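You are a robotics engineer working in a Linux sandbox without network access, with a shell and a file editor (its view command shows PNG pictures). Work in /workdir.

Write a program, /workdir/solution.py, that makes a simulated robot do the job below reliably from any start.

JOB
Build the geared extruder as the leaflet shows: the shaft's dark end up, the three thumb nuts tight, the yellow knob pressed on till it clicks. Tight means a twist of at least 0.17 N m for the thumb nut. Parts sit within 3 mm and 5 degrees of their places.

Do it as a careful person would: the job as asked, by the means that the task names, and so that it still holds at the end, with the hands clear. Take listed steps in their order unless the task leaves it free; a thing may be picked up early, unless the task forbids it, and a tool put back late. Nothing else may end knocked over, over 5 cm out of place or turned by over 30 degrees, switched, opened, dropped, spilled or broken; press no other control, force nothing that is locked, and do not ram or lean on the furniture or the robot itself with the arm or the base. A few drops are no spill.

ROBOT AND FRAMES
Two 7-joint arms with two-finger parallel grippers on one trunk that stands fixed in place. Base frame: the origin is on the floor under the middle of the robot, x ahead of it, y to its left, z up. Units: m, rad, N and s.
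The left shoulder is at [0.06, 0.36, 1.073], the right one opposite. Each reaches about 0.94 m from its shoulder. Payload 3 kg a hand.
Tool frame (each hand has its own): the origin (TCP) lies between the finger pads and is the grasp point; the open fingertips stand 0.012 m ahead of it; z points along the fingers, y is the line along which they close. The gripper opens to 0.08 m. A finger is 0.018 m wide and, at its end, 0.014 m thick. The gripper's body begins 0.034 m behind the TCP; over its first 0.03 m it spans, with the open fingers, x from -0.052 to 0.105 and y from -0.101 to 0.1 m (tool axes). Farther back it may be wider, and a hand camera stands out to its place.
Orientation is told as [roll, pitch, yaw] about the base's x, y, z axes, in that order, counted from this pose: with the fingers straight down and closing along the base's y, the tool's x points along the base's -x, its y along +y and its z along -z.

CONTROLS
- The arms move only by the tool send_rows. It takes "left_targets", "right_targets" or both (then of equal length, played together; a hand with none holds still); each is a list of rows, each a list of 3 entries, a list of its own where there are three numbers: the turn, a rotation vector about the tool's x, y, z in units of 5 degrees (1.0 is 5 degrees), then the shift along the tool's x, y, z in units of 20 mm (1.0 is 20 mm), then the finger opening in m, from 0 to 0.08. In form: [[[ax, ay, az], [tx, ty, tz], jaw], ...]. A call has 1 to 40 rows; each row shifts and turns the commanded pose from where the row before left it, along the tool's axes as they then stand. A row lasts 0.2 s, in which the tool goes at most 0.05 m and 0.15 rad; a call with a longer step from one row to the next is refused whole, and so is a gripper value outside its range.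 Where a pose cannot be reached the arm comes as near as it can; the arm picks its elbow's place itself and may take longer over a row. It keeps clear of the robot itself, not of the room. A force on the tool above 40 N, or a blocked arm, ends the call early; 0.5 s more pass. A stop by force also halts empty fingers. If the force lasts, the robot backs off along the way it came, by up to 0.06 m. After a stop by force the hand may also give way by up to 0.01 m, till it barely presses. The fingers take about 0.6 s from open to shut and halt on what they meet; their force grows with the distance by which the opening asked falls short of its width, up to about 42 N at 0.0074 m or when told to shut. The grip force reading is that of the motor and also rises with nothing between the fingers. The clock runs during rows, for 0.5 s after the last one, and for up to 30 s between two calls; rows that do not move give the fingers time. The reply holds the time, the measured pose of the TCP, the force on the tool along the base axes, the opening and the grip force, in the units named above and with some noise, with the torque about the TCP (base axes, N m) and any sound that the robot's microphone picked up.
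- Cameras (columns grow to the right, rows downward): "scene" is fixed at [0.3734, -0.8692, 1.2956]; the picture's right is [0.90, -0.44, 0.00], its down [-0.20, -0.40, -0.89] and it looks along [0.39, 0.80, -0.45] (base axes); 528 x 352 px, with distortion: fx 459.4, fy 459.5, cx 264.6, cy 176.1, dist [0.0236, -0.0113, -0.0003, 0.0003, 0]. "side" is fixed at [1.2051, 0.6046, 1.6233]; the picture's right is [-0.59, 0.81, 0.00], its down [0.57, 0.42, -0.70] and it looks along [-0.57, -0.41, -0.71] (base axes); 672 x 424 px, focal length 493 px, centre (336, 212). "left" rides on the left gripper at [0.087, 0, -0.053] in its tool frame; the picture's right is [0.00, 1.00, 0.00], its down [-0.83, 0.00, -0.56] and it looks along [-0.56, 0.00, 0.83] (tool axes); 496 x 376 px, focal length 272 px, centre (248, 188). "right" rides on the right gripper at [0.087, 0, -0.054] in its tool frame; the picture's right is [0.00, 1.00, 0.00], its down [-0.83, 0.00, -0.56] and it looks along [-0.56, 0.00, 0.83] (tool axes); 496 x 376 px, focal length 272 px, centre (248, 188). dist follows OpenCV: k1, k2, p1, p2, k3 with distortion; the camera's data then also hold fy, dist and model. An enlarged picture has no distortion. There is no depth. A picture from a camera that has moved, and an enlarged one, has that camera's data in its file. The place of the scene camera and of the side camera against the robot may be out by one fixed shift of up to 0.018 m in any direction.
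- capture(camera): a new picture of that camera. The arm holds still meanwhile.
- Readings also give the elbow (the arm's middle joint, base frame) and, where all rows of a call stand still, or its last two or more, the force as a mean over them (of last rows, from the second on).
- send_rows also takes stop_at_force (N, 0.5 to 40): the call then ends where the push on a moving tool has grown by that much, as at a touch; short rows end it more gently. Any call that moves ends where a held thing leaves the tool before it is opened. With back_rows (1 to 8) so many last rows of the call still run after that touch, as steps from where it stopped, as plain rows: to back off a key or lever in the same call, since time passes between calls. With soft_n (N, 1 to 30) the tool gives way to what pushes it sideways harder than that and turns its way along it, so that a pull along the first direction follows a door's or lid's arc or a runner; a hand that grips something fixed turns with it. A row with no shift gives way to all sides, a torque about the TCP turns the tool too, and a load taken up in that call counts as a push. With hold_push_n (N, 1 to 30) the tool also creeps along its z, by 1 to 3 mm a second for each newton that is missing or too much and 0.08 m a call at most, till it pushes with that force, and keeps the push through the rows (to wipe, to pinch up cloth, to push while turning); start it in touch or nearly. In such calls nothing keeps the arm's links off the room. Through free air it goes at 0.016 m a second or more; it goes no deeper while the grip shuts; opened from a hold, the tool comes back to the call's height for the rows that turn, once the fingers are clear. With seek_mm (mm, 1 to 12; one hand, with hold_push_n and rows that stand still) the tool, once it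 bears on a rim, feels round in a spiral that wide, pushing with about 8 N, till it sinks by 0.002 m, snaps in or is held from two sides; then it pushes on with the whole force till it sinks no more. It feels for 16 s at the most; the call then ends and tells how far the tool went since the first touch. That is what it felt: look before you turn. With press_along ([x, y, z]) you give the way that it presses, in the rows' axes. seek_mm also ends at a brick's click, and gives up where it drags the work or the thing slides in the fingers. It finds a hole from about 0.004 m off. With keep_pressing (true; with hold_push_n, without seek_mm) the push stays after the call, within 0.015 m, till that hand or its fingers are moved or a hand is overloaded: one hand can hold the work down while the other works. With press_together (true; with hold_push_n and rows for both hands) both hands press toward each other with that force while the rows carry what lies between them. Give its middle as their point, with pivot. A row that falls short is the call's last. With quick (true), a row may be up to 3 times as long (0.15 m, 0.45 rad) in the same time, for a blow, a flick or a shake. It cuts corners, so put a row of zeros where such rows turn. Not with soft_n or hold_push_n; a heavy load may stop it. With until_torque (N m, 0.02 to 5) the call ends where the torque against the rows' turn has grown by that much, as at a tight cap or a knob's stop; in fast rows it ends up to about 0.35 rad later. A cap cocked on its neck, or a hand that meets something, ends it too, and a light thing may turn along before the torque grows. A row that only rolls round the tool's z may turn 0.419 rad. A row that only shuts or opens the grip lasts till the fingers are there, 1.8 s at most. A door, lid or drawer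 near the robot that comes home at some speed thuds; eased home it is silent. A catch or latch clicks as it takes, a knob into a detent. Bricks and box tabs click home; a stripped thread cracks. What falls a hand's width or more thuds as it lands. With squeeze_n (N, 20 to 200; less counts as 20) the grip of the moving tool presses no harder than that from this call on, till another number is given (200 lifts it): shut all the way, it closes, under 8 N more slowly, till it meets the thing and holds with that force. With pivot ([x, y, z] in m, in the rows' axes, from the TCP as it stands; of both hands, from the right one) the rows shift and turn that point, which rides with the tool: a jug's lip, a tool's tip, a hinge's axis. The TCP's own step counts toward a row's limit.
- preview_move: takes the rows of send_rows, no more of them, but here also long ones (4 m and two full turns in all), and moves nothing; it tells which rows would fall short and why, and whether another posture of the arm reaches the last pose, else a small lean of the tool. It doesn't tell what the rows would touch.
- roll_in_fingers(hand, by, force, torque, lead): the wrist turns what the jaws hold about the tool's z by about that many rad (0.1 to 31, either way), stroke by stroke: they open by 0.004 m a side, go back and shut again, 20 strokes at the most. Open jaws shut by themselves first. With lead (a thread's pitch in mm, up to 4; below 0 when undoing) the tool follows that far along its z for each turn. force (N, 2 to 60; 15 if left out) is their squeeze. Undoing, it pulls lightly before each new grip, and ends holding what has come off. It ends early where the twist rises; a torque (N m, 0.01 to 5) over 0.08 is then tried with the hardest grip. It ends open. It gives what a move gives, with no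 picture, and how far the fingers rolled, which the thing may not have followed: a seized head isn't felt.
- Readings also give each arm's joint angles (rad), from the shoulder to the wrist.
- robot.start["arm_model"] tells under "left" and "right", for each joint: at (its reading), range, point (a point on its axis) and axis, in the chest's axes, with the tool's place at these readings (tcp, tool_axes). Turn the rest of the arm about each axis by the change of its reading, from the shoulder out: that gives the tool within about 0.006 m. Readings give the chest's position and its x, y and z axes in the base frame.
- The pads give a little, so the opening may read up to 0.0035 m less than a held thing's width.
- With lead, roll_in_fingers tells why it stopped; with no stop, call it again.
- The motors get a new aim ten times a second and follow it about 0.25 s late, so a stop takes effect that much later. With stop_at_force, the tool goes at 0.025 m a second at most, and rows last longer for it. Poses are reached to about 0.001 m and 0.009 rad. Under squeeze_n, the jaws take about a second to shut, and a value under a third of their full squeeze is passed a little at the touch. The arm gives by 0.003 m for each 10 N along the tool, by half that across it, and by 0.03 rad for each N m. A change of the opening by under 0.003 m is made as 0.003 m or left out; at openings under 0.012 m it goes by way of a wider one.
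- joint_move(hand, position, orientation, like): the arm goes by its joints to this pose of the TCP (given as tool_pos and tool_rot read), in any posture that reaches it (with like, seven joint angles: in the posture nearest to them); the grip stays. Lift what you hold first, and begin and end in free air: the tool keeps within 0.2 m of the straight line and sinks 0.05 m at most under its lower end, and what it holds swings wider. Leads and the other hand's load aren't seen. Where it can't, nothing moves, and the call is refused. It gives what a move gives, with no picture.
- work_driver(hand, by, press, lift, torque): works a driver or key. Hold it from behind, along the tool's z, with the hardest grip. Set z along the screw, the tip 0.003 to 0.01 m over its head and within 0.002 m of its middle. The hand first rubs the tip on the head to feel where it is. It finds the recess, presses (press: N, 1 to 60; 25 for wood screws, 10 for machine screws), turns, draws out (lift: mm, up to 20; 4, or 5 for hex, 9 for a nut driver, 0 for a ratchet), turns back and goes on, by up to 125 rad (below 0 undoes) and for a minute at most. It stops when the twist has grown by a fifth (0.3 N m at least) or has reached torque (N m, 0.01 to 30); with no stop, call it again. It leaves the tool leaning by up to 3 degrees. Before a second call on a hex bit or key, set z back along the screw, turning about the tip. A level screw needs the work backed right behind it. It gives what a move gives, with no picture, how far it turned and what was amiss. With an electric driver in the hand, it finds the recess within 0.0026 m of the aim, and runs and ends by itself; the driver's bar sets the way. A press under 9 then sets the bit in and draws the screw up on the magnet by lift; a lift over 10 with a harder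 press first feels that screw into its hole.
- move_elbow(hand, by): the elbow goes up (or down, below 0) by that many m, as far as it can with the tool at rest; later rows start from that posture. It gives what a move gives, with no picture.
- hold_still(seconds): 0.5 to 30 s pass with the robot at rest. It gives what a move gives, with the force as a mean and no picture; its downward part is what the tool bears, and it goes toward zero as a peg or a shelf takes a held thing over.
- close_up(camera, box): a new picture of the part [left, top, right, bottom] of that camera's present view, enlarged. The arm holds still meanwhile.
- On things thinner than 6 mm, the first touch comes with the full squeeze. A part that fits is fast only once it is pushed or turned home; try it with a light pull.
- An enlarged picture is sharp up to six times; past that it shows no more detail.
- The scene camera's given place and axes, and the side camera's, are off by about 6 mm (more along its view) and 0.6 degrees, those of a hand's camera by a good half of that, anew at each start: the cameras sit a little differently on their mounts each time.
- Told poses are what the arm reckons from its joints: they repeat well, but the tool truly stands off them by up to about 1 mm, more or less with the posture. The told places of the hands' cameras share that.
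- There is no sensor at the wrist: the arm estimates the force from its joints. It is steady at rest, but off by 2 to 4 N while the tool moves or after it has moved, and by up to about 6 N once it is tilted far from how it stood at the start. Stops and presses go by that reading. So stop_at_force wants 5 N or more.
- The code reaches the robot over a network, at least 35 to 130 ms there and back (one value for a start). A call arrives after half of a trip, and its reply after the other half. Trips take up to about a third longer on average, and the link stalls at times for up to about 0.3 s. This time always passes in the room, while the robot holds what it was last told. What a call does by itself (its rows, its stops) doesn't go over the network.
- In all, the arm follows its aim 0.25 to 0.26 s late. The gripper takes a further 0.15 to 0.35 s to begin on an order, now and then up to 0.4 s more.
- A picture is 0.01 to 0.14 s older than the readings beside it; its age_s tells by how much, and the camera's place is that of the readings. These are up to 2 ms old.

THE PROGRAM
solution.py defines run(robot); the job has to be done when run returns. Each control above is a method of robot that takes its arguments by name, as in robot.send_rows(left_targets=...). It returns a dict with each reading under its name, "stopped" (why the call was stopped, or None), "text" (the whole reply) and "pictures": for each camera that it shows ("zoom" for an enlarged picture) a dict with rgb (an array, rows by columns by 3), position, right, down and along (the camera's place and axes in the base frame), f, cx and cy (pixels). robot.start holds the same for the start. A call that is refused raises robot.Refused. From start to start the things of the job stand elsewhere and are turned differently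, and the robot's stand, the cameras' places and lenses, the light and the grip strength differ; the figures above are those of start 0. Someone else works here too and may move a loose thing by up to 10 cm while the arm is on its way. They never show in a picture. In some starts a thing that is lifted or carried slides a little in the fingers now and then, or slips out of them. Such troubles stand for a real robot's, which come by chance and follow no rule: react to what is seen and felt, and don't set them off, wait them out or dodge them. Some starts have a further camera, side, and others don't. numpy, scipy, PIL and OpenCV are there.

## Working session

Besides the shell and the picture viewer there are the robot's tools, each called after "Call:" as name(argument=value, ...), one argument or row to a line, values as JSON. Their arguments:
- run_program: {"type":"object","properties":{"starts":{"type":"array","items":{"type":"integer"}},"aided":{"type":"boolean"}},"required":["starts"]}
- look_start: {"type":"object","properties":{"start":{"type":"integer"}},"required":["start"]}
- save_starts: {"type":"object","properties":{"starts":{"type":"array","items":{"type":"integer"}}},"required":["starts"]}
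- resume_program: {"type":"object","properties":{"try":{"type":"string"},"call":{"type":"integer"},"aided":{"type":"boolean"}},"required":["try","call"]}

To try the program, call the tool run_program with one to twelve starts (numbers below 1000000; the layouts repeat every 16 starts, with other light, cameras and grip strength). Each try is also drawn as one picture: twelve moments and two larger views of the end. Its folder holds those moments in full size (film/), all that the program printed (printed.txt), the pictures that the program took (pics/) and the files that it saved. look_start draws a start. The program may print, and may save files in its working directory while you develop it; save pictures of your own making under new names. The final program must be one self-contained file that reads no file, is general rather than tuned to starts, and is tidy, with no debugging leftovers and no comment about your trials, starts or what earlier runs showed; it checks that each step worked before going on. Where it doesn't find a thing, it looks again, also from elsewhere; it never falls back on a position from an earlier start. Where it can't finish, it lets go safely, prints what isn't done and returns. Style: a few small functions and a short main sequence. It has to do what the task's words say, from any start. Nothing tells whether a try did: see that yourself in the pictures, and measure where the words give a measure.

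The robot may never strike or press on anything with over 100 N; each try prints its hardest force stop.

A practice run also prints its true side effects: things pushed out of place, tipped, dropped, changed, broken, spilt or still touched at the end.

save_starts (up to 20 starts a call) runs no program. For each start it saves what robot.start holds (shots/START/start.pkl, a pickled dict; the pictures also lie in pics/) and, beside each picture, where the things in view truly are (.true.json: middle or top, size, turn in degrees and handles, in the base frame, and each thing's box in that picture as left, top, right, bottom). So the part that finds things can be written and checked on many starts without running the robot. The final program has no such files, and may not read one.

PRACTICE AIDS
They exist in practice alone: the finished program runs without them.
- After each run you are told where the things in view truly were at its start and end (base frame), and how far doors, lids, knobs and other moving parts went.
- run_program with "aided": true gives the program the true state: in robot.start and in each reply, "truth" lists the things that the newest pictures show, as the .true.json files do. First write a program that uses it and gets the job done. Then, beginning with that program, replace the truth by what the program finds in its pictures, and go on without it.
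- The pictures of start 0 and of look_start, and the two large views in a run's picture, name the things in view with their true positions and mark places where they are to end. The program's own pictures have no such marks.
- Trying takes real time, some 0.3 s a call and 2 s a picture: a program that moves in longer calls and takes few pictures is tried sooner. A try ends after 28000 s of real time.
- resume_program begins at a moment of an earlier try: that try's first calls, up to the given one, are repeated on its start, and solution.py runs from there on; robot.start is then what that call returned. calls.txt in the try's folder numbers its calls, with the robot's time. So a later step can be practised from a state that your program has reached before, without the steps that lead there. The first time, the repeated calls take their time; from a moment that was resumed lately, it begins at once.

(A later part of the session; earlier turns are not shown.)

View /workdir/pics/a.png

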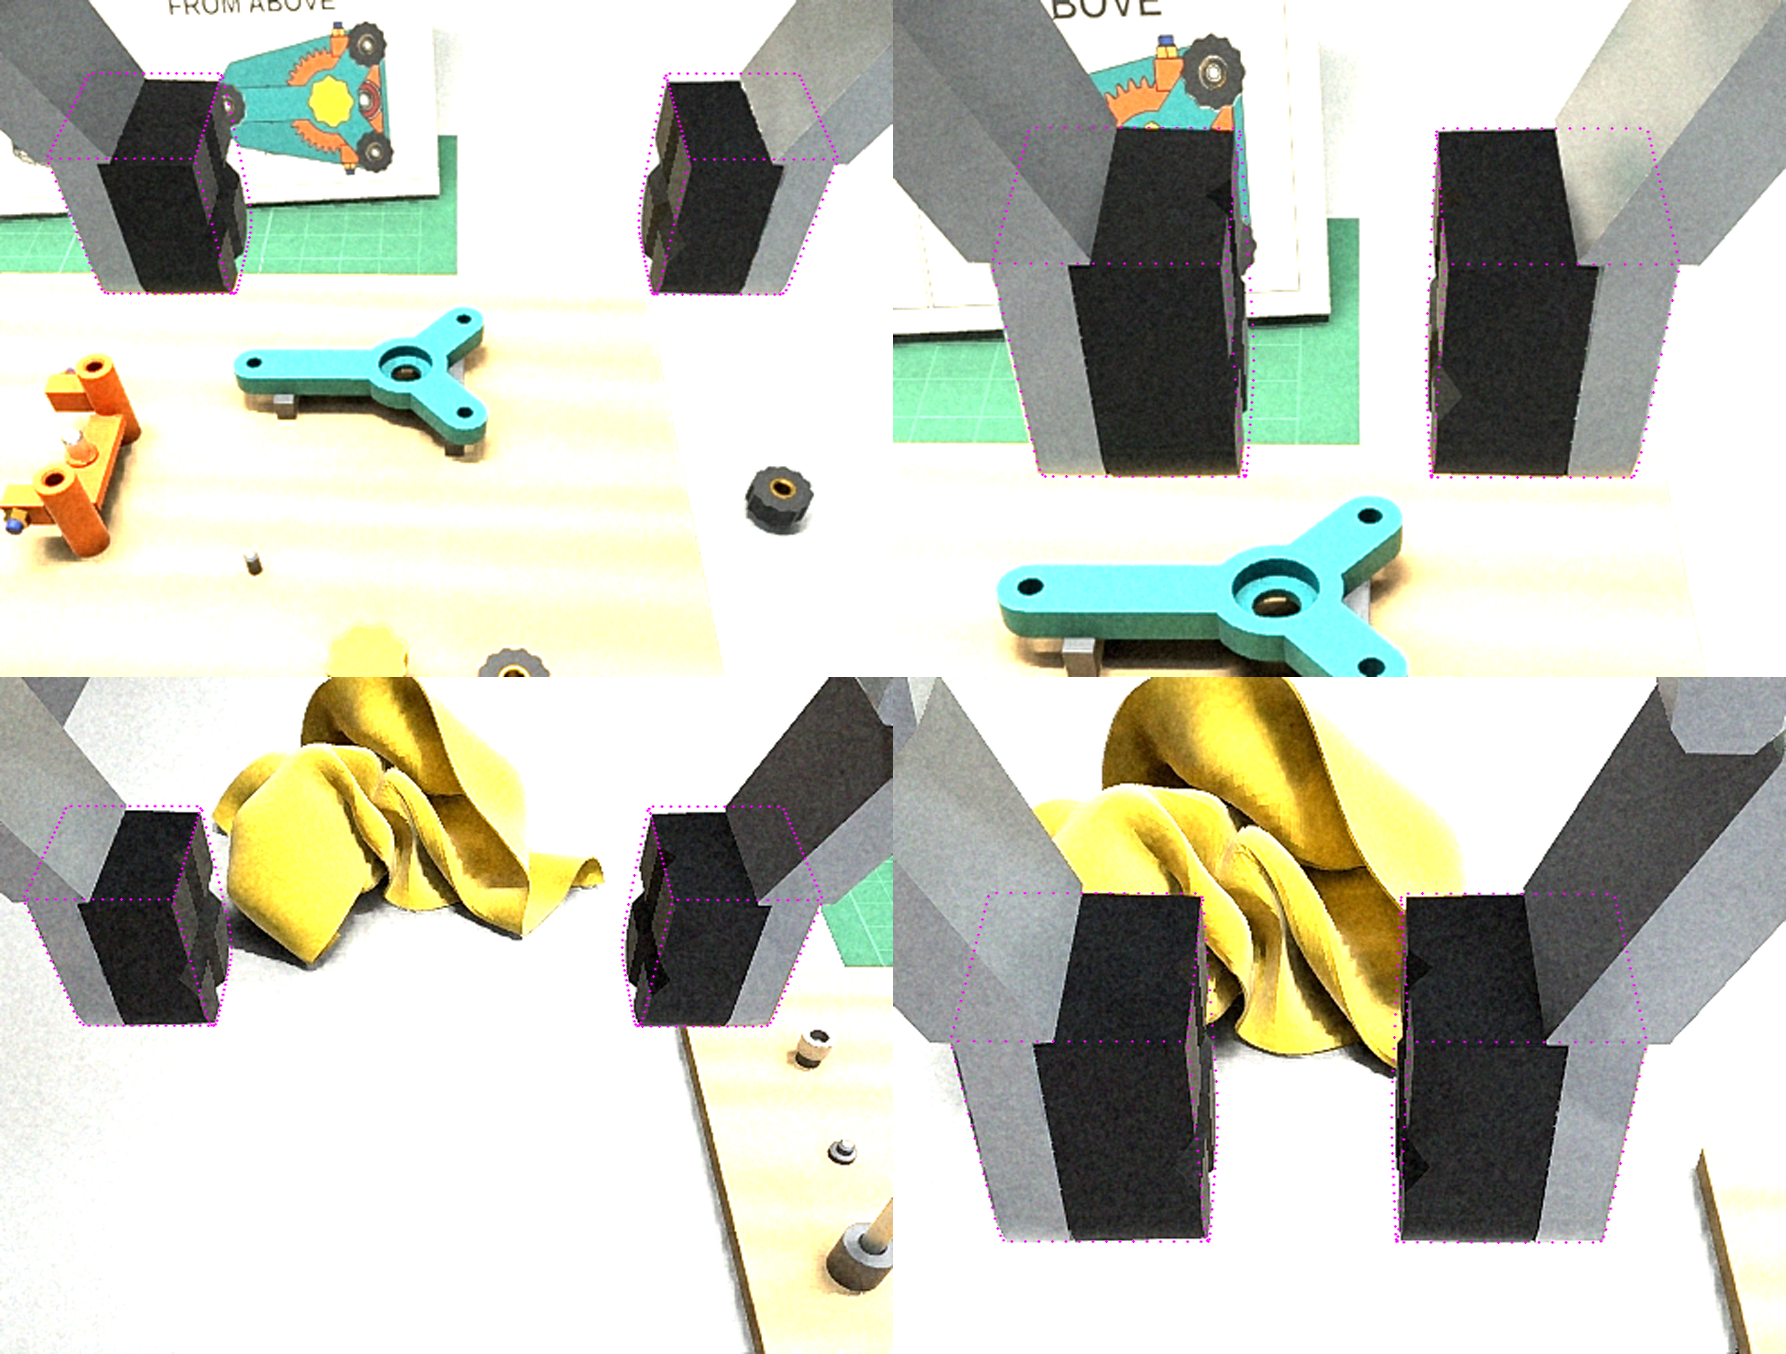

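```bash
cd /workdir; ls; ls dev runs pics; cat dev/geo.py
```

```text
dev
pics
runs
shots
solution.py
start0
dev:
__pycache__
arm.py
campaign1.py
campaign2.py
dbg.py
geo.py
he8.pkl
lib.py
m_base.py
m_fing.py
m_he.py
m_parts.py
meas.py

pics:
a.png
b.png
leaflet.png
side.png

runs:
002_start0
003_start0
004_start0
005_start1
006_start8
007_start8
import cv2
import numpy as np
from numpy.linalg import inv, norm
from scipy.spatial.transform import Rotation

MM = 1e-3
X, Y, Z = np.eye(3)


def unit(v):
    return v / (norm(v, axis=-1, keepdims=True) + 1e-12)


def pose(at=(0, 0, 0), turn=(0, 0, 0)):
    T = np.eye(4)
    turn = np.asarray(turn, float)
    T[:3, :3] = turn if turn.ndim == 2 else Rotation.from_rotvec(turn).as_matrix()
    T[:3, 3] = at
    return T


def apply(T, points):
    return points @ T[:3, :3].T + T[:3, 3]


def turn_of(T):
    return Rotation.from_matrix(T[:3, :3]).as_rotvec()


def nudged(T, step):
    return pose(T[:3, 3] + step[:3], Rotation.from_rotvec(step[3:]).as_matrix() @ T[:3, :3])


def ring(n=32, radii=(1,), phases=None):
    phases = np.arange(len(radii)) / len(radii) if phases is None else np.array(phases)
    a = 2 * np.pi * (np.arange(n)[:, None] + phases).ravel() / n
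    return np.tile(radii, n)[:, None] * np.c_[np.cos(a), np.sin(a)]


def hull(*discs):
    points = np.vstack([ring(24) * r + (x, y) for x, y, r in discs]).astype(np.float32)
    return cv2.convexHull(points)[:, 0].astype(float)


FACETS = np.vstack([np.c_[ring(24), np.zeros(24)], Z, -Z])


def lathe(profile, outline=ring(), at=(0, 0, 0), turn=(0, 0, 0), solid=True):
    T = pose(np.array(at) * MM, turn)
    local = np.array([np.c_[outline * r, np.full(len(outline), z)] for r, z in profile]) * MM
    V = apply(T, local)
    W = np.roll(V, -1, 1)
    N = unit(np.cross(W[:-1] - V[1:], W[1:] - V[:-1]))
    edges = np.vstack([np.concatenate(e, -1).reshape(-1, 12) for e in (
        (V[1:-1], W[1:-1], N[:-1], N[1:]), (V[:-1], V[1:], np.roll(N, 1, 1), N))])
    normals = FACETS @ T[:3, :3].T
    planes = np.c_[normals, -(V.reshape(-1, 3) @ normals.T).max(0)]
    return edges[np.sum(edges[:, 6:9] * edges[:, 9:], 1) < 0.9999], planes if solid else None


def tube(r, z0, z1, bore=0, edge=0, lead=0, **place):
    mouth = [(0, z0)] if not bore else [(bore, (z0 + z1) / 2), (bore, z0 + lead), (bore + lead, z0)]
    half = mouth + [(r - edge, z0), (r, z0 + edge)]
    return lathe(list(dict.fromkeys(half + [(a, z0 + z1 - z) for a, z in half[::-1]][:-1])) + [(half[0][0], z0 + z1 - half[0][1])], **place)


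def slab(outline, z0, z1, **place):
    middle = outline.mean(0)
    at = np.array(place.pop("at", (0, 0, 0))) + pose(turn=place.get("turn", (0, 0, 0)))[:3, :2] @ middle
    return lathe([(0, z0), (1, z0), (1, z1), (0, z1)], outline - middle, at, **place)


def box(x0, x1, y0, y1, z0, z1, **place):
    return slab(np.array([(x0, y0), (x1, y0), (x1, y1), (x0, y1)], float), z0, z1, **place)


def mark(r, z, side=1, **place):
    return lathe([(r + .01, z), (r, z), (r, z - .01 * side)][::side], solid=False, **place)


def depth_in(planes, points):
    return -(planes[..., :3] @ points.T + planes[..., 3:]).max(1)


class Shape:
    def __init__(self, *pieces, spacing=1.0):
        self.planes = np.array([p for _, p in pieces if p is not None])
        rows = []
        for edges, own in pieces:
            a, b = edges[:, :3], edges[:, 3:6]
            length = norm(b - a, axis=1)
            count = np.ceil(length / (spacing * MM)).astype(int)
            k = np.repeat(np.arange(len(a)), count)
            share = (np.arange(len(k)) - (np.cumsum(count) - count)[k] + .5) / count[k]
            p, n1, n2 = a[k] + (b - a)[k] * share[:, None], edges[k, 6:9], edges[k, 9:]
            keep = np.ones(len(k), bool)
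            others = np.array([q for _, q in pieces if q is not None and q is not own])
            if own is not None and len(others):
                u, v, w = ((depth_in(others, p + .2 * MM * unit(d)) > 0).any(0) for d in (n1 - n2, n2 - n1, n1 + n2))
                keep = np.where(np.sum(n1 * n2, 1) > .8, ~w, (w == (u | v)) & ~(u & v))
            rows.append(np.c_[p, unit(b - a)[k], n1, n2, length[k] / count[k] / MM][keep])
        rows = np.vstack(rows)
        self.points, self.tangents, self.n1, self.n2 = np.split(rows[:, :12], 4, 1)
        self.weights = rows[:, 12]
        self.sharp = np.sum(self.n1 * self.n2, 1) < .8
        self.middle = (self.points.min(0) + self.points.max(0)) / 2
        self.radius = norm(self.points - self.middle, axis=1).max()

    def hides(self, points, eye, grow):
        start = (self.planes[..., :3] @ points.T + self.planes[..., 3:] - grow).astype(np.float32)
        end = (self.planes[..., :3] @ eye + self.planes[..., 3] - grow).astype(np.float32)[..., None]
        t = start / (start - end + 1e-12)
        enter = np.where(start > 0, np.where(end > 0, 2, t), 0).max(1)
        leave = np.where(end > 0, t, 1).min(1)
        return (enter < leave).any(0)

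    def seen_from(self, eye):
        ray = eye - self.points
        f1, f2 = np.sum(ray * self.n1, 1) > 0, np.sum(ray * self.n2, 1) > 0
        k = np.flatnonzero((f1 != f2) | (self.sharp & f1))
        return k[~self.hides(self.points[k], eye, -.9 * MM)]


class View:
    def __init__(self, picture, T):
        self.rgb, self.T, self.f = picture["rgb"], T, picture["f"]
        self.centre = np.array([picture["cx"], picture["cy"]]) - .5
        self.log = cv2.GaussianBlur(np.log(self.rgb.astype(np.float32) + 20), (0, 0), .8)
        self.blockers = []

    def project(self, points):
        q = apply(inv(self.T), points)
        return self.centre + self.f * q[..., :2] / np.maximum(q[..., 2:], MM)

    def holds(self, uv, margin=3):
        return np.all((uv >= margin) & (uv < np.array(self.rgb.shape[1::-1]) - 1 - margin), -1)

    def outline(self, shape, T, others=()):
        eye = self.T[:3, 3]
        k = shape.seen_from(apply(inv(T), eye))
        k = k[self.holds(self.project(apply(T, shape.points[k])))]
        for other, S in [*self.blockers, *others]:
            k = k[~other.hides(apply(inv(S) @ T, shape.points[k]), apply(inv(S), eye), .4 * MM)]
        points = apply(T, shape.points[k])
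        uv = self.project(points)
        along = self.project(points + MM * shape.tangents[k] @ T[:3, :3].T) - uv
        return k, uv, unit(along), shape.weights[k] * norm(along, axis=1) * norm(points - eye, axis=1) / (self.f * MM)

    def edges_across(self, uv, along, reach):
        across = np.c_[-along[:, 1], along[:, 0]]
        s = np.arange(-reach - 2, reach + 3)
        line = uv[:, None] + s[:, None] * across[:, None]
        grids = [(line + t * along[:, None]).astype(np.float32) for t in (-2, 0, 2)]
        strip = sum(cv2.remap(self.log, g, None, cv2.INTER_LINEAR, borderMode=cv2.BORDER_REPLICATE) for g in grids) / 3
        g = norm(strip[:, 2:] - strip[:, :-2], axis=2)
        left, mid, right = g[:, :-2], g[:, 1:-1], g[:, 2:]
        peak = (mid > left) & (mid >= right)
        offset = s[2:-2] + np.where(peak, .5 * (right - left) / (2 * mid - left - right + 1e-9), 0)
        return across, offset, peak * mid ** 2 / (mid ** 2 + .12 ** 2) * (mid > .04)


def normal_terms(view, shape, T, blur, others=()):
    k, uv, along, weight = view.outline(shape, T, others)
    if len(k) < 5:
        return np.zeros((0, 6)), np.zeros(0), np.zeros(0), 0, 0
    points = apply(T, shape.points[k])
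    q = apply(inv(view.T), points)
    scale = view.f / q[:, 2]
    sigma = max(1., blur * np.median(scale))
    across, offset, strength = view.edges_across(uv, along, int(2.5 * sigma + 1))
    share = strength * np.exp(-.5 * (offset / sigma) ** 2)
    mass = share.sum(1)
    miss = (share * offset).sum(1) / (mass + 1e-9) / scale
    normal = np.c_[across, -np.sum(across * q[:, :2], 1) / q[:, 2]] @ view.T[:3, :3].T
    J = np.c_[normal, np.cross(points - T[:3, 3], normal)]
    w = weight * mass / (mass + .3) / (sigma / scale + .3 * MM) ** 2
    return J, miss, w, np.sum(weight * share.max(1)), weight.sum()


def fit(views, shape, T, spread=(.005, .2), blurs=(2, 2, 1, 1, 1, .5, .5, .5, .25, .25, .25, .12, .12, .12), others=()):
    first = T
    prior = np.diag(np.repeat(spread, 3) ** -2.)
    for blur in blurs:
        A, b = prior.copy(), prior @ np.r_[first[:3, 3] - T[:3, 3], turn_of(first @ inv(T))]
        found = total = 0
        for view in views:
            J, miss, w, hit, length = normal_terms(view, shape, T, blur * MM, others)
            A, b = A + J.T @ (J * w[:, None]), b + J.T @ (w * miss)
            found, total = found + hit, total + length
        T = nudged(T, np.linalg.solve(A, b))
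    return T, found / (total + 1e-9)
```

```bash
cd /workdir; cat dev/arm.py; cat dev/dbg.py
```

```text
from geo import *

UPPER_ARM, FOREARM, FOREARM_BEND, WRIST_OFFSET, WRIST_HEIGHT = .3266, .3928, .2116, .088, .207
FINGERS_DOWN = np.diag([-1., 1., -1.])


def dot(a, b):
    return np.sum(a * b, -1, keepdims=True)


def camera_pose(picture):
    axes = np.c_[picture["right"], picture["down"], picture["along"]]
    return pose(picture["position"], Rotation.from_matrix(axes).as_matrix())


class Arm:
    def __init__(self, robot, name):
        self.robot, self.name, self.reading = robot, name, robot.start
        self.side = 1 if name == "left" else -1
        self.shoulder = np.add(robot.start["chest position"], robot.start["arm_model"][name]["point"][0])
        self.jaw = float(min(.08, self.width))
        self.lens = robot.start["pictures"][name]
        self.mount = inv(self.tool) @ camera_pose(self.lens)
        self.trim = np.eye(4)

    @property
    def tool(self):
        turn = Rotation.from_euler("xyz", self.reading[self.name + "_tool_rot"]).as_matrix()
        return pose(self.reading[self.name + "_tool_pos"], turn @ FINGERS_DOWN)

    @property
    def width(self):
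        return self.reading[self.name + "_width"]

    def call(self, control, **args):
        reply = getattr(self.robot, control)(**args)
        if self.name + "_tool_pos" in reply:
            self.reading = reply
        return reply

    def wrist(self, at, axis):
        centre = at - WRIST_HEIGHT * axis
        forearm = centre - self.shoulder
        for _ in range(4):
            back = unit(dot(forearm, axis) * axis - forearm)
            span = centre + WRIST_OFFSET * back - self.shoulder
            d = norm(span, axis=-1, keepdims=True)
            dip = np.arccos(np.clip((d * d + FOREARM ** 2 - UPPER_ARM ** 2) / (2 * d * FOREARM), -1, 1)) + FOREARM_BEND
            forearm = np.cos(dip) * span / d + np.sin(dip) * unit(dot(span / d, Z) * span / d - Z)
        return back, d[..., 0], np.arctan2(-dot(forearm, back), dot(forearm, axis))[..., 0]

    def posture(self, T):
        back, stretch, bend = self.wrist(T[..., :3, 3], T[..., :3, 2])
        spin = self.side * np.arctan2(dot(back, T[..., :3, 1]), dot(back, T[..., :3, 0]))[..., 0]
        return stretch, bend, (spin + 3.93) % (2 * np.pi) - 3.93

    def posed(self, at, axis, spin):
        axis = unit(axis)
        back = self.wrist(np.asarray(at, float), axis)[0]
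        return pose(at, np.c_[back, np.cross(axis, back), axis]) @ pose(turn=-self.side * spin * Z)

    def path(self, A, B, step=.04):
        spins = self.posture(np.array([A, B]))[2]
        count = max(norm(B[:3, 3] - A[:3, 3]) / step, (abs(spins[1] - spins[0]) + norm(B[:3, 2] - A[:3, 2])) / .12)
        shares = np.linspace(0, 1, int(count) + 2)[1:]
        if norm(turn_of(inv(A) @ B)) < .5:
            return [nudged(A, s * np.r_[B[:3, 3] - A[:3, 3], turn_of(B @ inv(A))]) for s in shares]
        return [self.posed(A[:3, 3] + s * (B - A)[:3, 3], A[:3, 2] + s * (B - A)[:3, 2], spins[0] + s * (spins[1] - spins[0])) for s in shares]

    def rows(self, poses):
        rows, A = [], self.tool
        for B in poses:
            count = int(max(norm(B[:3, 3] - A[:3, 3]) / .048, norm(turn_of(inv(A) @ B)) / .145)) + 1
            step = np.r_[B[:3, 3] - A[:3, 3], turn_of(B @ inv(A))] / count
            for _ in range(count):
                local = step.reshape(2, 3) @ A[:3, :3]
                rows.append([(local[1] / np.radians(5)).tolist(), (local[0] / .02).tolist(), self.jaw])
                A = nudged(A, step)
        return rows

    def send(self, rows, **options):
        for k in range(0, len(rows), 40):
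            reply = self.call("send_rows", **{self.name + "_targets": rows[k:k + 40]}, **options)
            if reply["stopped"]:
                break
        return reply

    def move(self, *goals, step=.04, **options):
        ends = [self.tool, *goals]
        return self.send(self.rows([T for A, B in zip(ends, goals) for T in self.path(A, B, step)]), **options)

    def wait(self, rows=2, **options):
        return self.send([[[0, 0, 0], [0, 0, 0], self.jaw]] * rows, **options)

    def grip(self, jaw, **options):
        self.jaw = float(np.clip(jaw, 0, .08))
        return self.wait(1, **options)

    def picture(self, centre=None, radius=0):
        height, width = self.lens["rgb"].shape[:2]
        if centre is None:
            picture = self.call("capture", camera=self.name)["pictures"][self.name]
        else:
            q = apply(inv(self.tool @ self.mount @ self.trim), centre)
            half = np.clip(self.lens["f"] * radius / q[2], height / 12, height / 2) * np.array([width / height, 1])
            middle = np.clip((self.lens["cx"], self.lens["cy"]) + self.lens["f"] * q[:2] / q[2], half, (width, height) - half)
            box = [int(round(v)) for v in (*(middle - half), *(middle + half))]
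            picture = self.call("close_up", camera=self.name, box=box)["pictures"]["zoom"]
        return picture
import sys; sys.path.insert(0,'/workdir/dev')
import pickle, numpy as np, cv2
from PIL import Image
def load(n): return pickle.load(open(n+'.pkl','rb'))
def camT(c):
    from scipy.spatial.transform import Rotation
    T=np.eye(4); T[:3,:3]=Rotation.from_matrix(np.c_[c['right'],c['down'],c['along']]).as_matrix(); T[:3,3]=c['position']; return T
def overlay(view,items,s=2,gain=1.3,rot=True,text=None):
    im=cv2.resize(np.clip(view.rgb*float(gain),0,255).astype('u1'),None,fx=s,fy=s,interpolation=cv2.INTER_CUBIC)
    for j,(shape,T) in enumerate(items):
        k,uv,al,w=view.outline(shape,T)[:4]
        for p in uv: cv2.circle(im,tuple(np.round(((p+.5)*s-.5)*16).astype(int)),int(8*s**.7),[(255,0,255),(0,255,0),(0,128,255)][j%3],-1,cv2.LINE_AA,4)
    im=np.ascontiguousarray(im[::-1,::-1]) if rot else im
    if text: cv2.putText(im,text,(4,16),0,.55,(0,0,0),3); cv2.putText(im,text,(4,16),0,.55,(255,255,255),1)
    return im
def tile(ims,out='/workdir/pics/a.png',cols=3):
    w=max(i.shape[1] for i in ims); h=max(i.shape[0] for i in ims)
    W=np.zeros((h*((len(ims)+cols-1)//cols),w*cols,3),'u1')
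    for k,i in enumerate(ims): W[h*(k//cols):h*(k//cols)+i.shape[0],w*(k%cols):w*(k%cols)+i.shape[1]]=i
    Image.fromarray(W).save(out)
def tune(G,build,params,views,Ts,fixed=(),rounds=6,blurs=(.5,.5,.3,.3,.2,.2,.12,.12,.12,.12),pose_spread=(.004,.05)):
    """refine the dimensions of a parametric shape; every view has its own pose"""
    params=dict(params); free=[k for k in params if k not in fixed]
    for blur in blurs:
        S=build(**params); n=len(free); A=np.eye(n)/(1.)**2; b=np.zeros(n); D=[]
        from scipy.spatial import cKDTree
        for key in free:
            S2=build(**{**params,key:params[key]+.02})
            _,i=cKDTree(np.c_[S2.points,S2.tangents*1e-3,S2.n1*1e-3,S2.n2*1e-3]).query(np.c_[S.points,S.tangents*1e-3,S.n1*1e-3,S.n2*1e-3])
            d=S2.points[i]-S.points; d-=S.tangents*np.sum(d*S.tangents,1)[:,None]; d[np.linalg.norm(d,axis=1)>1e-4]=0
            D.append(d/.02)
        D=np.array(D); keep=[]; sc=[]
        for v,T in zip(views,Ts):
            k=v.outline(S,T)[0]; J,m,w,hit,tot=G.normal_terms(v,S,T,blur*1e-3)[:5]; sc.append(hit/tot)
            Jp=np.einsum('pnk,nk->np',D[:,k]@T[:3,:3].T,J[:,:3])
            H=J.T@(J*w[:,None])+np.diag(np.repeat(pose_spread,3)**-2.); B=J.T@(Jp*w[:,None]); g=J.T@(w*m); Hi=np.linalg.inv(H)
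            A+=Jp.T@(Jp*w[:,None])-B.T@Hi@B; b+=Jp.T@(w*m)-B.T@Hi@g; keep.append((Hi,B,g))
        x=np.linalg.solve(A,b)
        for j,key in enumerate(free): params[key]+=x[j]
        Ts=[G.nudged(T,Hi@(g-B@x)) for T,(Hi,B,g) in zip(Ts,keep)]
    sd=np.sqrt(np.diag(np.linalg.inv(A)))
    print({k:'%.2f(%.2f)'%(params[k],s) for k,s in zip(free,sd)},np.round(sc,2))
    return params,Ts
def keep(arm,name,*a):
    c=dict(arm.picture(*a)); c['hand']=arm.name; c['tool']=arm.tool; c['width']=arm.width; c['mount']=arm.mount
    pickle.dump(c,open(name+'.pkl','wb')); Image.fromarray(c['rgb']).save(name+'.png'); return c
def show(arm,tag=''):
    r=arm.reading; h=arm.name
    print(tag,'t%.0f'%r['time_s'],np.round(np.array(r[h+'_tool_pos'])*1e3,1),r[h+'_tool_rot'],'F',r[h+'_force'],'T',r[h+'_wrist_torque'],'w',r[h+'_width'],r[h+'_grasp_force'],r['stopped'] or '')
```

```bash
cd /workdir; cat dev/m_base.py; cat dev/m_parts.py; cat dev/m_he.py; cat dev/campaign2.py
```

```text
from dbg import *
import geo as G
from geo import *
np.set_printoptions(precision=4,suppress=True,linewidth=150)
def base(px=25,py=28,qx=-62,R=10,Rq=9.5,cx=-57.5,cy=22.3,t=10,pr=2.75,H=53,mx=-35,mr=2.5,mh=20,wr=5.5,wh=.6,pocket=11.3,ch=1):
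    posts=[lathe([(0,0),(pr,0),(pr,H-ch),(pr-ch,H),(0,H)],ring(16),at=(x,y,0)) for x,y in ((px,py),(px,-py),(qx,0))]
    return Shape(slab(hull((px,py,R),(px,-py,R),(qx,0,Rq),(cx,cy,0),(cx,-cy,0)),-t,0),*posts,mark(pocket,0),
                 tube(wr,0,wh,at=(mx,0,0)),lathe([(0,wh),(mr,wh),(mr,mh-.8),(mr-.8,mh),(0,mh)],ring(16),at=(mx,0,0)))
import inspect
P={k:v.default for k,v in inspect.signature(base).parameters.items()}
d='/workdir/runs/006_start8/'
names=[f'c{i}' for i in range(12)]+[f'd{i}' for i in range(5)]
views=[View(load(d+n),camT(load(d+n))) for n in names]
S=base(); T0=pose([.795,-.11,.798],[0,0,-np.pi/2]); Ts=[]
import time; t=time.time()
for n,v in zip(names,views):
    T,s=fit([v],S,T0,(.005,.02),blurs=(4,4,3,3,2,2,1,1,1,.5,.5,.5,.25,.25,.25)); Ts.append(T)
print(time.time()-t)
P,Ts=tune(G,base,P,views,Ts,fixed=('py',))
P,Ts=tune(G,base,P,views,Ts,fixed=('py',),blurs=[.15]*8)
for n,v,T in zip(names,views,Ts): print(n,(T[:3,3]-T0[:3,3])*1e3,np.degrees(turn_of(T@inv(T0))))
S=base(**P)
tile([overlay(v,[(S,T)],s=1.5) for v,T in list(zip(views,Ts))[0:12:3]],cols=2)
from dbg import *
import geo as G, glob, inspect, sys
from geo import *
np.set_printoptions(precision=3,suppress=True,linewidth=150)
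d='/workdir/runs/006_start8/'; he=pickle.load(open('he8.pkl','rb'))
def V(n):
    c=load(d+n); return View(c,camT(c)@he[c['hand']])
def arm(x,y,w): return hull((0,0,w),(x,y,w))
def cover(py=28,px=24,qx=-62,w=8.5,hub=14.5,t=9,pocket=11.2,hole=3.1,inner=8,deep=5):
    holes=((px,py),(px,-py),(qx,0))
    P=[tube(hub,0,t),mark(pocket,t)]
    for x,y in holes:
        L=np.hypot(x,y); P+=[slab(hull((3,0,w),(L,0,w)),0,t,turn=(0,0,np.arctan2(y,x))),mark(hole,t,at=(x,y,0))]
    return Shape(*P)
def idler(py=28,r=7,H=37,bore=3.1,lead=1,e=.4,bx0=-6,bx1=6,bz0=11,bz1=16,pinx=-5,pr=4,ph=27,wr=6.3,wh=17.5,kx0=-21,ky=6,kz0=18,kz1=30,fx=-17,fz=24,nr=4.6,nl=38,tl=42,tr=2.6):
    P=[box(bx0,bx1,-py+5,py-5,bz0,bz1),tube(wr,bz1,wh,at=(pinx,0,0)),lathe([(0,wh),(pr,wh),(pr,ph-1),(pr-1,ph),(0,ph)],at=(pinx,0,0))]
    for s in (1,-1):
        P+=[tube(r,0,H,bore,e,lead,at=(0,s*py,0)),box(kx0,-3,s*py-ky,s*py+ky,kz0,kz1),
            slab(ring(6)[:,::-1][::-1]*nr,py+ky,nl,at=(fx,0,fz),turn=(-s*np.pi/2,0,0)),tube(tr,nl,tl,at=(fx,0,fz),turn=(-s*np.pi/2,0,0))]
    return Shape(*P)
def lobed(n,r,deep): return ring(n,r-deep*(1-np.cos(np.arange(4)*np.pi/2))/2)
def knob(r=13,deep=2,H=17,h=8,hub=8): return Shape(slab(lobed(8,r,deep),h,H),tube(hub,0,h))
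def nut(r=12,deep=1.3,H=14,h=5,hub=7,ins=4.5,bore=3.6): return Shape(slab(lobed(12,r,deep),h,H),tube(hub,0,h),mark(ins,H+.3),mark(bore,H+.3))
def spacer(r=7,H=37,bore=3.1,e=.4,lead=1): return Shape(tube(r,0,H,bore,e,lead))
def teeth(n,tip,root,a,b): return ring(n,(root,tip,tip,root),(-b,-a,a,b))
def pinion(tip=9.4,root=6.2,a=.08,b=.3,h=9,H=18,hub=6.8,bore=2.7,e=.4,lead=.7): return Shape(slab(teeth(11,tip,root,a,b),0,h),tube(hub,h,H,bore,e,lead))
def gear(tip=27.4,root=24.3,a=.1,b=.35,h=8,H=16,hub=9.5,bore=4.2,e=.4,lead=.8,n=37): return Shape(slab(teeth(int(n),tip,root,a,b),0,h),tube(hub,h,H,bore,e,lead))
def bearing(r=11,H=7,bore=4.2,e=.4,lead=.6,s0=5.9,s1=9.4): return Shape(tube(r,0,H,bore,e,lead),mark(s0,H),mark(s1,H))
def sleeve(r=7,H=8,bore=4.3,e=.4,lead=.9): return Shape(tube(r,0,H,bore,e,lead))
def roller(r=7,H=11,bore=4.3,e=.4,lead=.9): return Shape(tube(r,0,H,bore,e,lead))
def shaft(r=3.9,H=62,e=1,dark=53): return Shape(tube(r,0,H,0,e),mark(r+.02,dark))
jobs=dict(cover=(cover,['cover0','cover1','cover2'],[.835,-.34,.759],-90,('py','deep','inner')),
 idler=(idler,['idler0','idler1','idler2','idler3'],[.785,-.2265,.7488],-90,('py',)),
 knob=(knob,['knob0','knob1','knob2'],[.699,-.335,.7488],-25,('r',)),
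 nut=(nut,['nut0','nut1','nut2'],[.693,-.382,.7488],-107,('r',)),
 spacer=(spacer,['spacer0','spacer1'],[.724,-.062,.7488],0,('H',)),
 pinion=(pinion,['pinion0','pinion1'],[.765,-.013,.7488],-134,('H',)),
 gear=(gear,['gear1'],[.82,.11,.755],-90,('tip','n')),
 bearing=(bearing,['bearing0','bearing1'],[.745,.085,.755],0,('r',)),
 sleeve=(sleeve,['sleeve0','sleeve1'],[.855,.195,.755],0,('r',)),
 shaft=(shaft,['shaft0','shaft1'],[.745,.205,.749],0,('H',)))
ims=[]
for nm in sys.argv[1:]:
    f,names,at,yaw,fixed=jobs[nm]; views=[V(n) for n in names]
    P={k:v.default for k,v in inspect.signature(f).parameters.items()}; S=f()
    T,s=fit(views,S,pose(at,[0,0,np.radians(yaw)]),(.002,.02),blurs=(1.5,1.5,1,1,1,.5,.5,.5,.25,.25,.25)); print(nm,T[:3,3]*1e3,np.degrees(turn_of(T)),s)
    P,Ts=tune(G,f,P,views,[T]*len(views),fixed=fixed,pose_spread=(.0003,.01),blurs=(.8,.8,.8,.5,.5,.5,.3,.3,.2,.2,.12,.12,.12,.12))
    S=f(**P); T,s=fit(views,S,T,(.002,.05),blurs=(.5,.5,.5,.25,.25,.25,.12,.12)); print('   ',T[:3,3]*1e3,np.degrees(turn_of(T)),s,[(t[:3,3]-T[:3,3])*1e3 for t in Ts])
    ims+=[overlay(v,[(S,t)],s=1) for v,t in zip(views,Ts)]
tile(ims,cols=4)
from dbg import *
import geo as G, glob
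from geo import *
from scipy.optimize import least_squares
np.set_printoptions(precision=3,suppress=True,linewidth=150)
d='/workdir/runs/006_start8/'
for h in ('left','right'):
    M=[]
    for f in glob.glob(d+'*.pkl'):
        c=load(f[:-4])
        if c['hand']==h:
            m=inv(pose(c['p'],c['R']))@camT(c); M.append(np.r_[m[:3,3]*1e3,turn_of(m)*1e3])
    print(h,np.mean(M,0),np.std(M,0))
for s in range(4):
    st=pickle.load(open(f'/workdir/shots/{s}/start.pkl','rb'))
    for h in ('left','right'):
        T=pose(st[h+'_tool_pos'],Rotation.from_euler('xyz',st[h+'_tool_rot']).as_matrix()@np.diag([-1,1,-1])); m=inv(T)@camT(st['pictures'][h]); print(s,h,m[:3,3]*1e3,turn_of(m)*1e3)
posts=[lathe([(0,0),(2.8,0),(2.8,51.7),(1.8,52.7),(0,52.7)],ring(16),at=(x,y,0)) for x,y in ((24,28),(24,-28),(-62,0))]
S=Shape(slab(hull((24,28,10),(24,-28,10),(-62,0,10),(-57,22,0),(-57,-22,0)),-9,0),*posts,mark(11.2,0),tube(5.1,0,1,at=(-35,0,0)),lathe([(0,1),(2.5,1),(2.5,20.2),(1.7,21),(0,21)],ring(16),at=(-35,0,0)))
T0=pose([.795,-.113,.799],[0,0,-np.pi/2]); out={}
for h,names in (('right',[f'c{i}' for i in range(12) if i!=2]),('left',[f'd{i}' for i in range(5)])):
    C=[];B=[]
    for n in names:
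        v=View(load(d+n),camT(load(d+n))); T,s=fit([v],S,T0,(.005,.02),blurs=(4,4,3,3,2,2,1,1,1,.5,.5,.5,.25,.25,.25,.12,.12,.12)); C.append(v.T); B.append(inv(v.T)@T)
    def res(x):
        E=pose(x[:3],x[3:6]); W=nudged(T0,x[6:]); r=[]
        for c,b in zip(C,B):
            T=c@E@b; r+=[(T[:3,3]-W[:3,3])/.0005,turn_of(T@inv(W))/.002]
        return np.concatenate(r+[x[:3]/.003,x[3:6]/.006])
    o=least_squares(res,np.zeros(12),x_scale=1e-3); print(h,'cam',o.x[:3]*1e3,np.degrees(o.x[3:6]),'base',o.x[6:9]*1e3+T0[:3,3]*1e3,np.degrees(o.x[9:]))
    print(o.fun[:-6].reshape(-1,6)*[.5,.5,.5,.115,.115,.115]); out[h]=pose(o.x[:3],o.x[3:6])
pickle.dump(out,open('he8.pkl','wb'))
import sys; sys.path.insert(0,'/workdir/dev')
from dbg import *
from arm import *
np.set_printoptions(precision=3,suppress=True,linewidth=150)
def rpy(p,r,pi,y): return pose(p,Rotation.from_euler('xyz',[r,pi,y]).as_matrix()@FINGERS_DOWN)
def up(T,d): return pose([0,0,d])@T
def run(robot):
    R=Arm(robot,'right'); L=Arm(robot,'left')
    L.move(rpy([.45,.4,1.05],0,0,0))
    B=np.array([.795,-.1,.81])
    for a,s in ((R,1),(L,-1)):
        for k,(az,tilt,spin) in enumerate(((0,.25,0),(.7,.35,-.9),(-.7,.35,.9),(0,.3,-1.7),(0,.35,-3.0))):
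            d=unit((B-a.shoulder)*[1,1,0]); axis=-Z*np.cos(tilt)+np.sin(tilt)*(pose(turn=az*Z)[:3,:3]@d)
            T=a.posed(B,axis,spin); cam=T@a.mount; T[:3,3]+=B-.21*cam[:3,2]-cam[:3,3]
            a.move(T); a.move(T); print(a.name,k,np.array(a.posture(a.tool)),a.reading[a.name+'_joint angles'],(a.tool-T)[:3,3]*1e3)
            keep(a,f'base_{a.name}{k}',B,.055)
        T=rpy([.66,-.36*s,.95],0,0,0); a.move(T)
        for k,w in enumerate((.08,.05,.025,.014)):
            a.grip(w); a.wait(); keep(a,f'fing_{a.name}{k}',apply(a.tool,np.array([0,0,-.005])),(w/2+.022)*.76)
        if a is L:
            for k,(p,pit) in enumerate((([.61,.215,.80],-.3),([.63,.215,.83],0.1),([.6,.215,.785],-.75))):
                a.grip(.08); a.move(rpy(p,0,pit,0)); keep(a,f'roller{k}',np.array([.661,.215,.745]),.01)
            a.move(rpy([.7,.15,.9],0,0,0)); T=a.posed([.775,.125,.86],np.array([.4,-.1,-1]),-3.1); a.move(T); keep(a,'gear',np.array([.82,.11,.763]),.032)
            a.move(up(T,.1))
        a.move(rpy([.5,-.4*s,1.05],0,0,0))
    a=R; a.grip(0.02)
    for pit,roll in ((0,0),(-.2,0),(-.4,0),(.2,0),(-.6,0),(0,.2),(0,0)):
        T=rpy([.715,-.27,.775],roll,pit,0); a.move(up(T,.04),T); a.wait(3); show(a,'free')
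        a.move(up(T,-.02),step=.001,stop_at_force=5); show(a,f'touch {pit} {roll}'); a.wait(3); show(a,'  rest'); a.move(up(T,.02))
    # hand body on the single post; closing axis along y
    a.grip(.02); post=np.array([.795,-.053,.8505])
    for dx,dy in ((0,.065),(.012,.065),(.018,.065),(.022,.065),(.026,.065),(-.018,.065),(-.022,.065)):
        T=rpy([0,0,0],0,-.12,0); T[:3,3]=post-T[:3,:3]@[dx,dy,-.028]
        a.move(up(T,.09),up(T,.03),T); a.move(T)
        a.move(T@pose([0,0,.022]),step=.001,stop_at_force=5); a.wait(3); show(a,f'body {dx} {dy}'); print('    post top in tool',apply(inv(a.tool),post)*1e3); a.move(T,up(T,.09))
```

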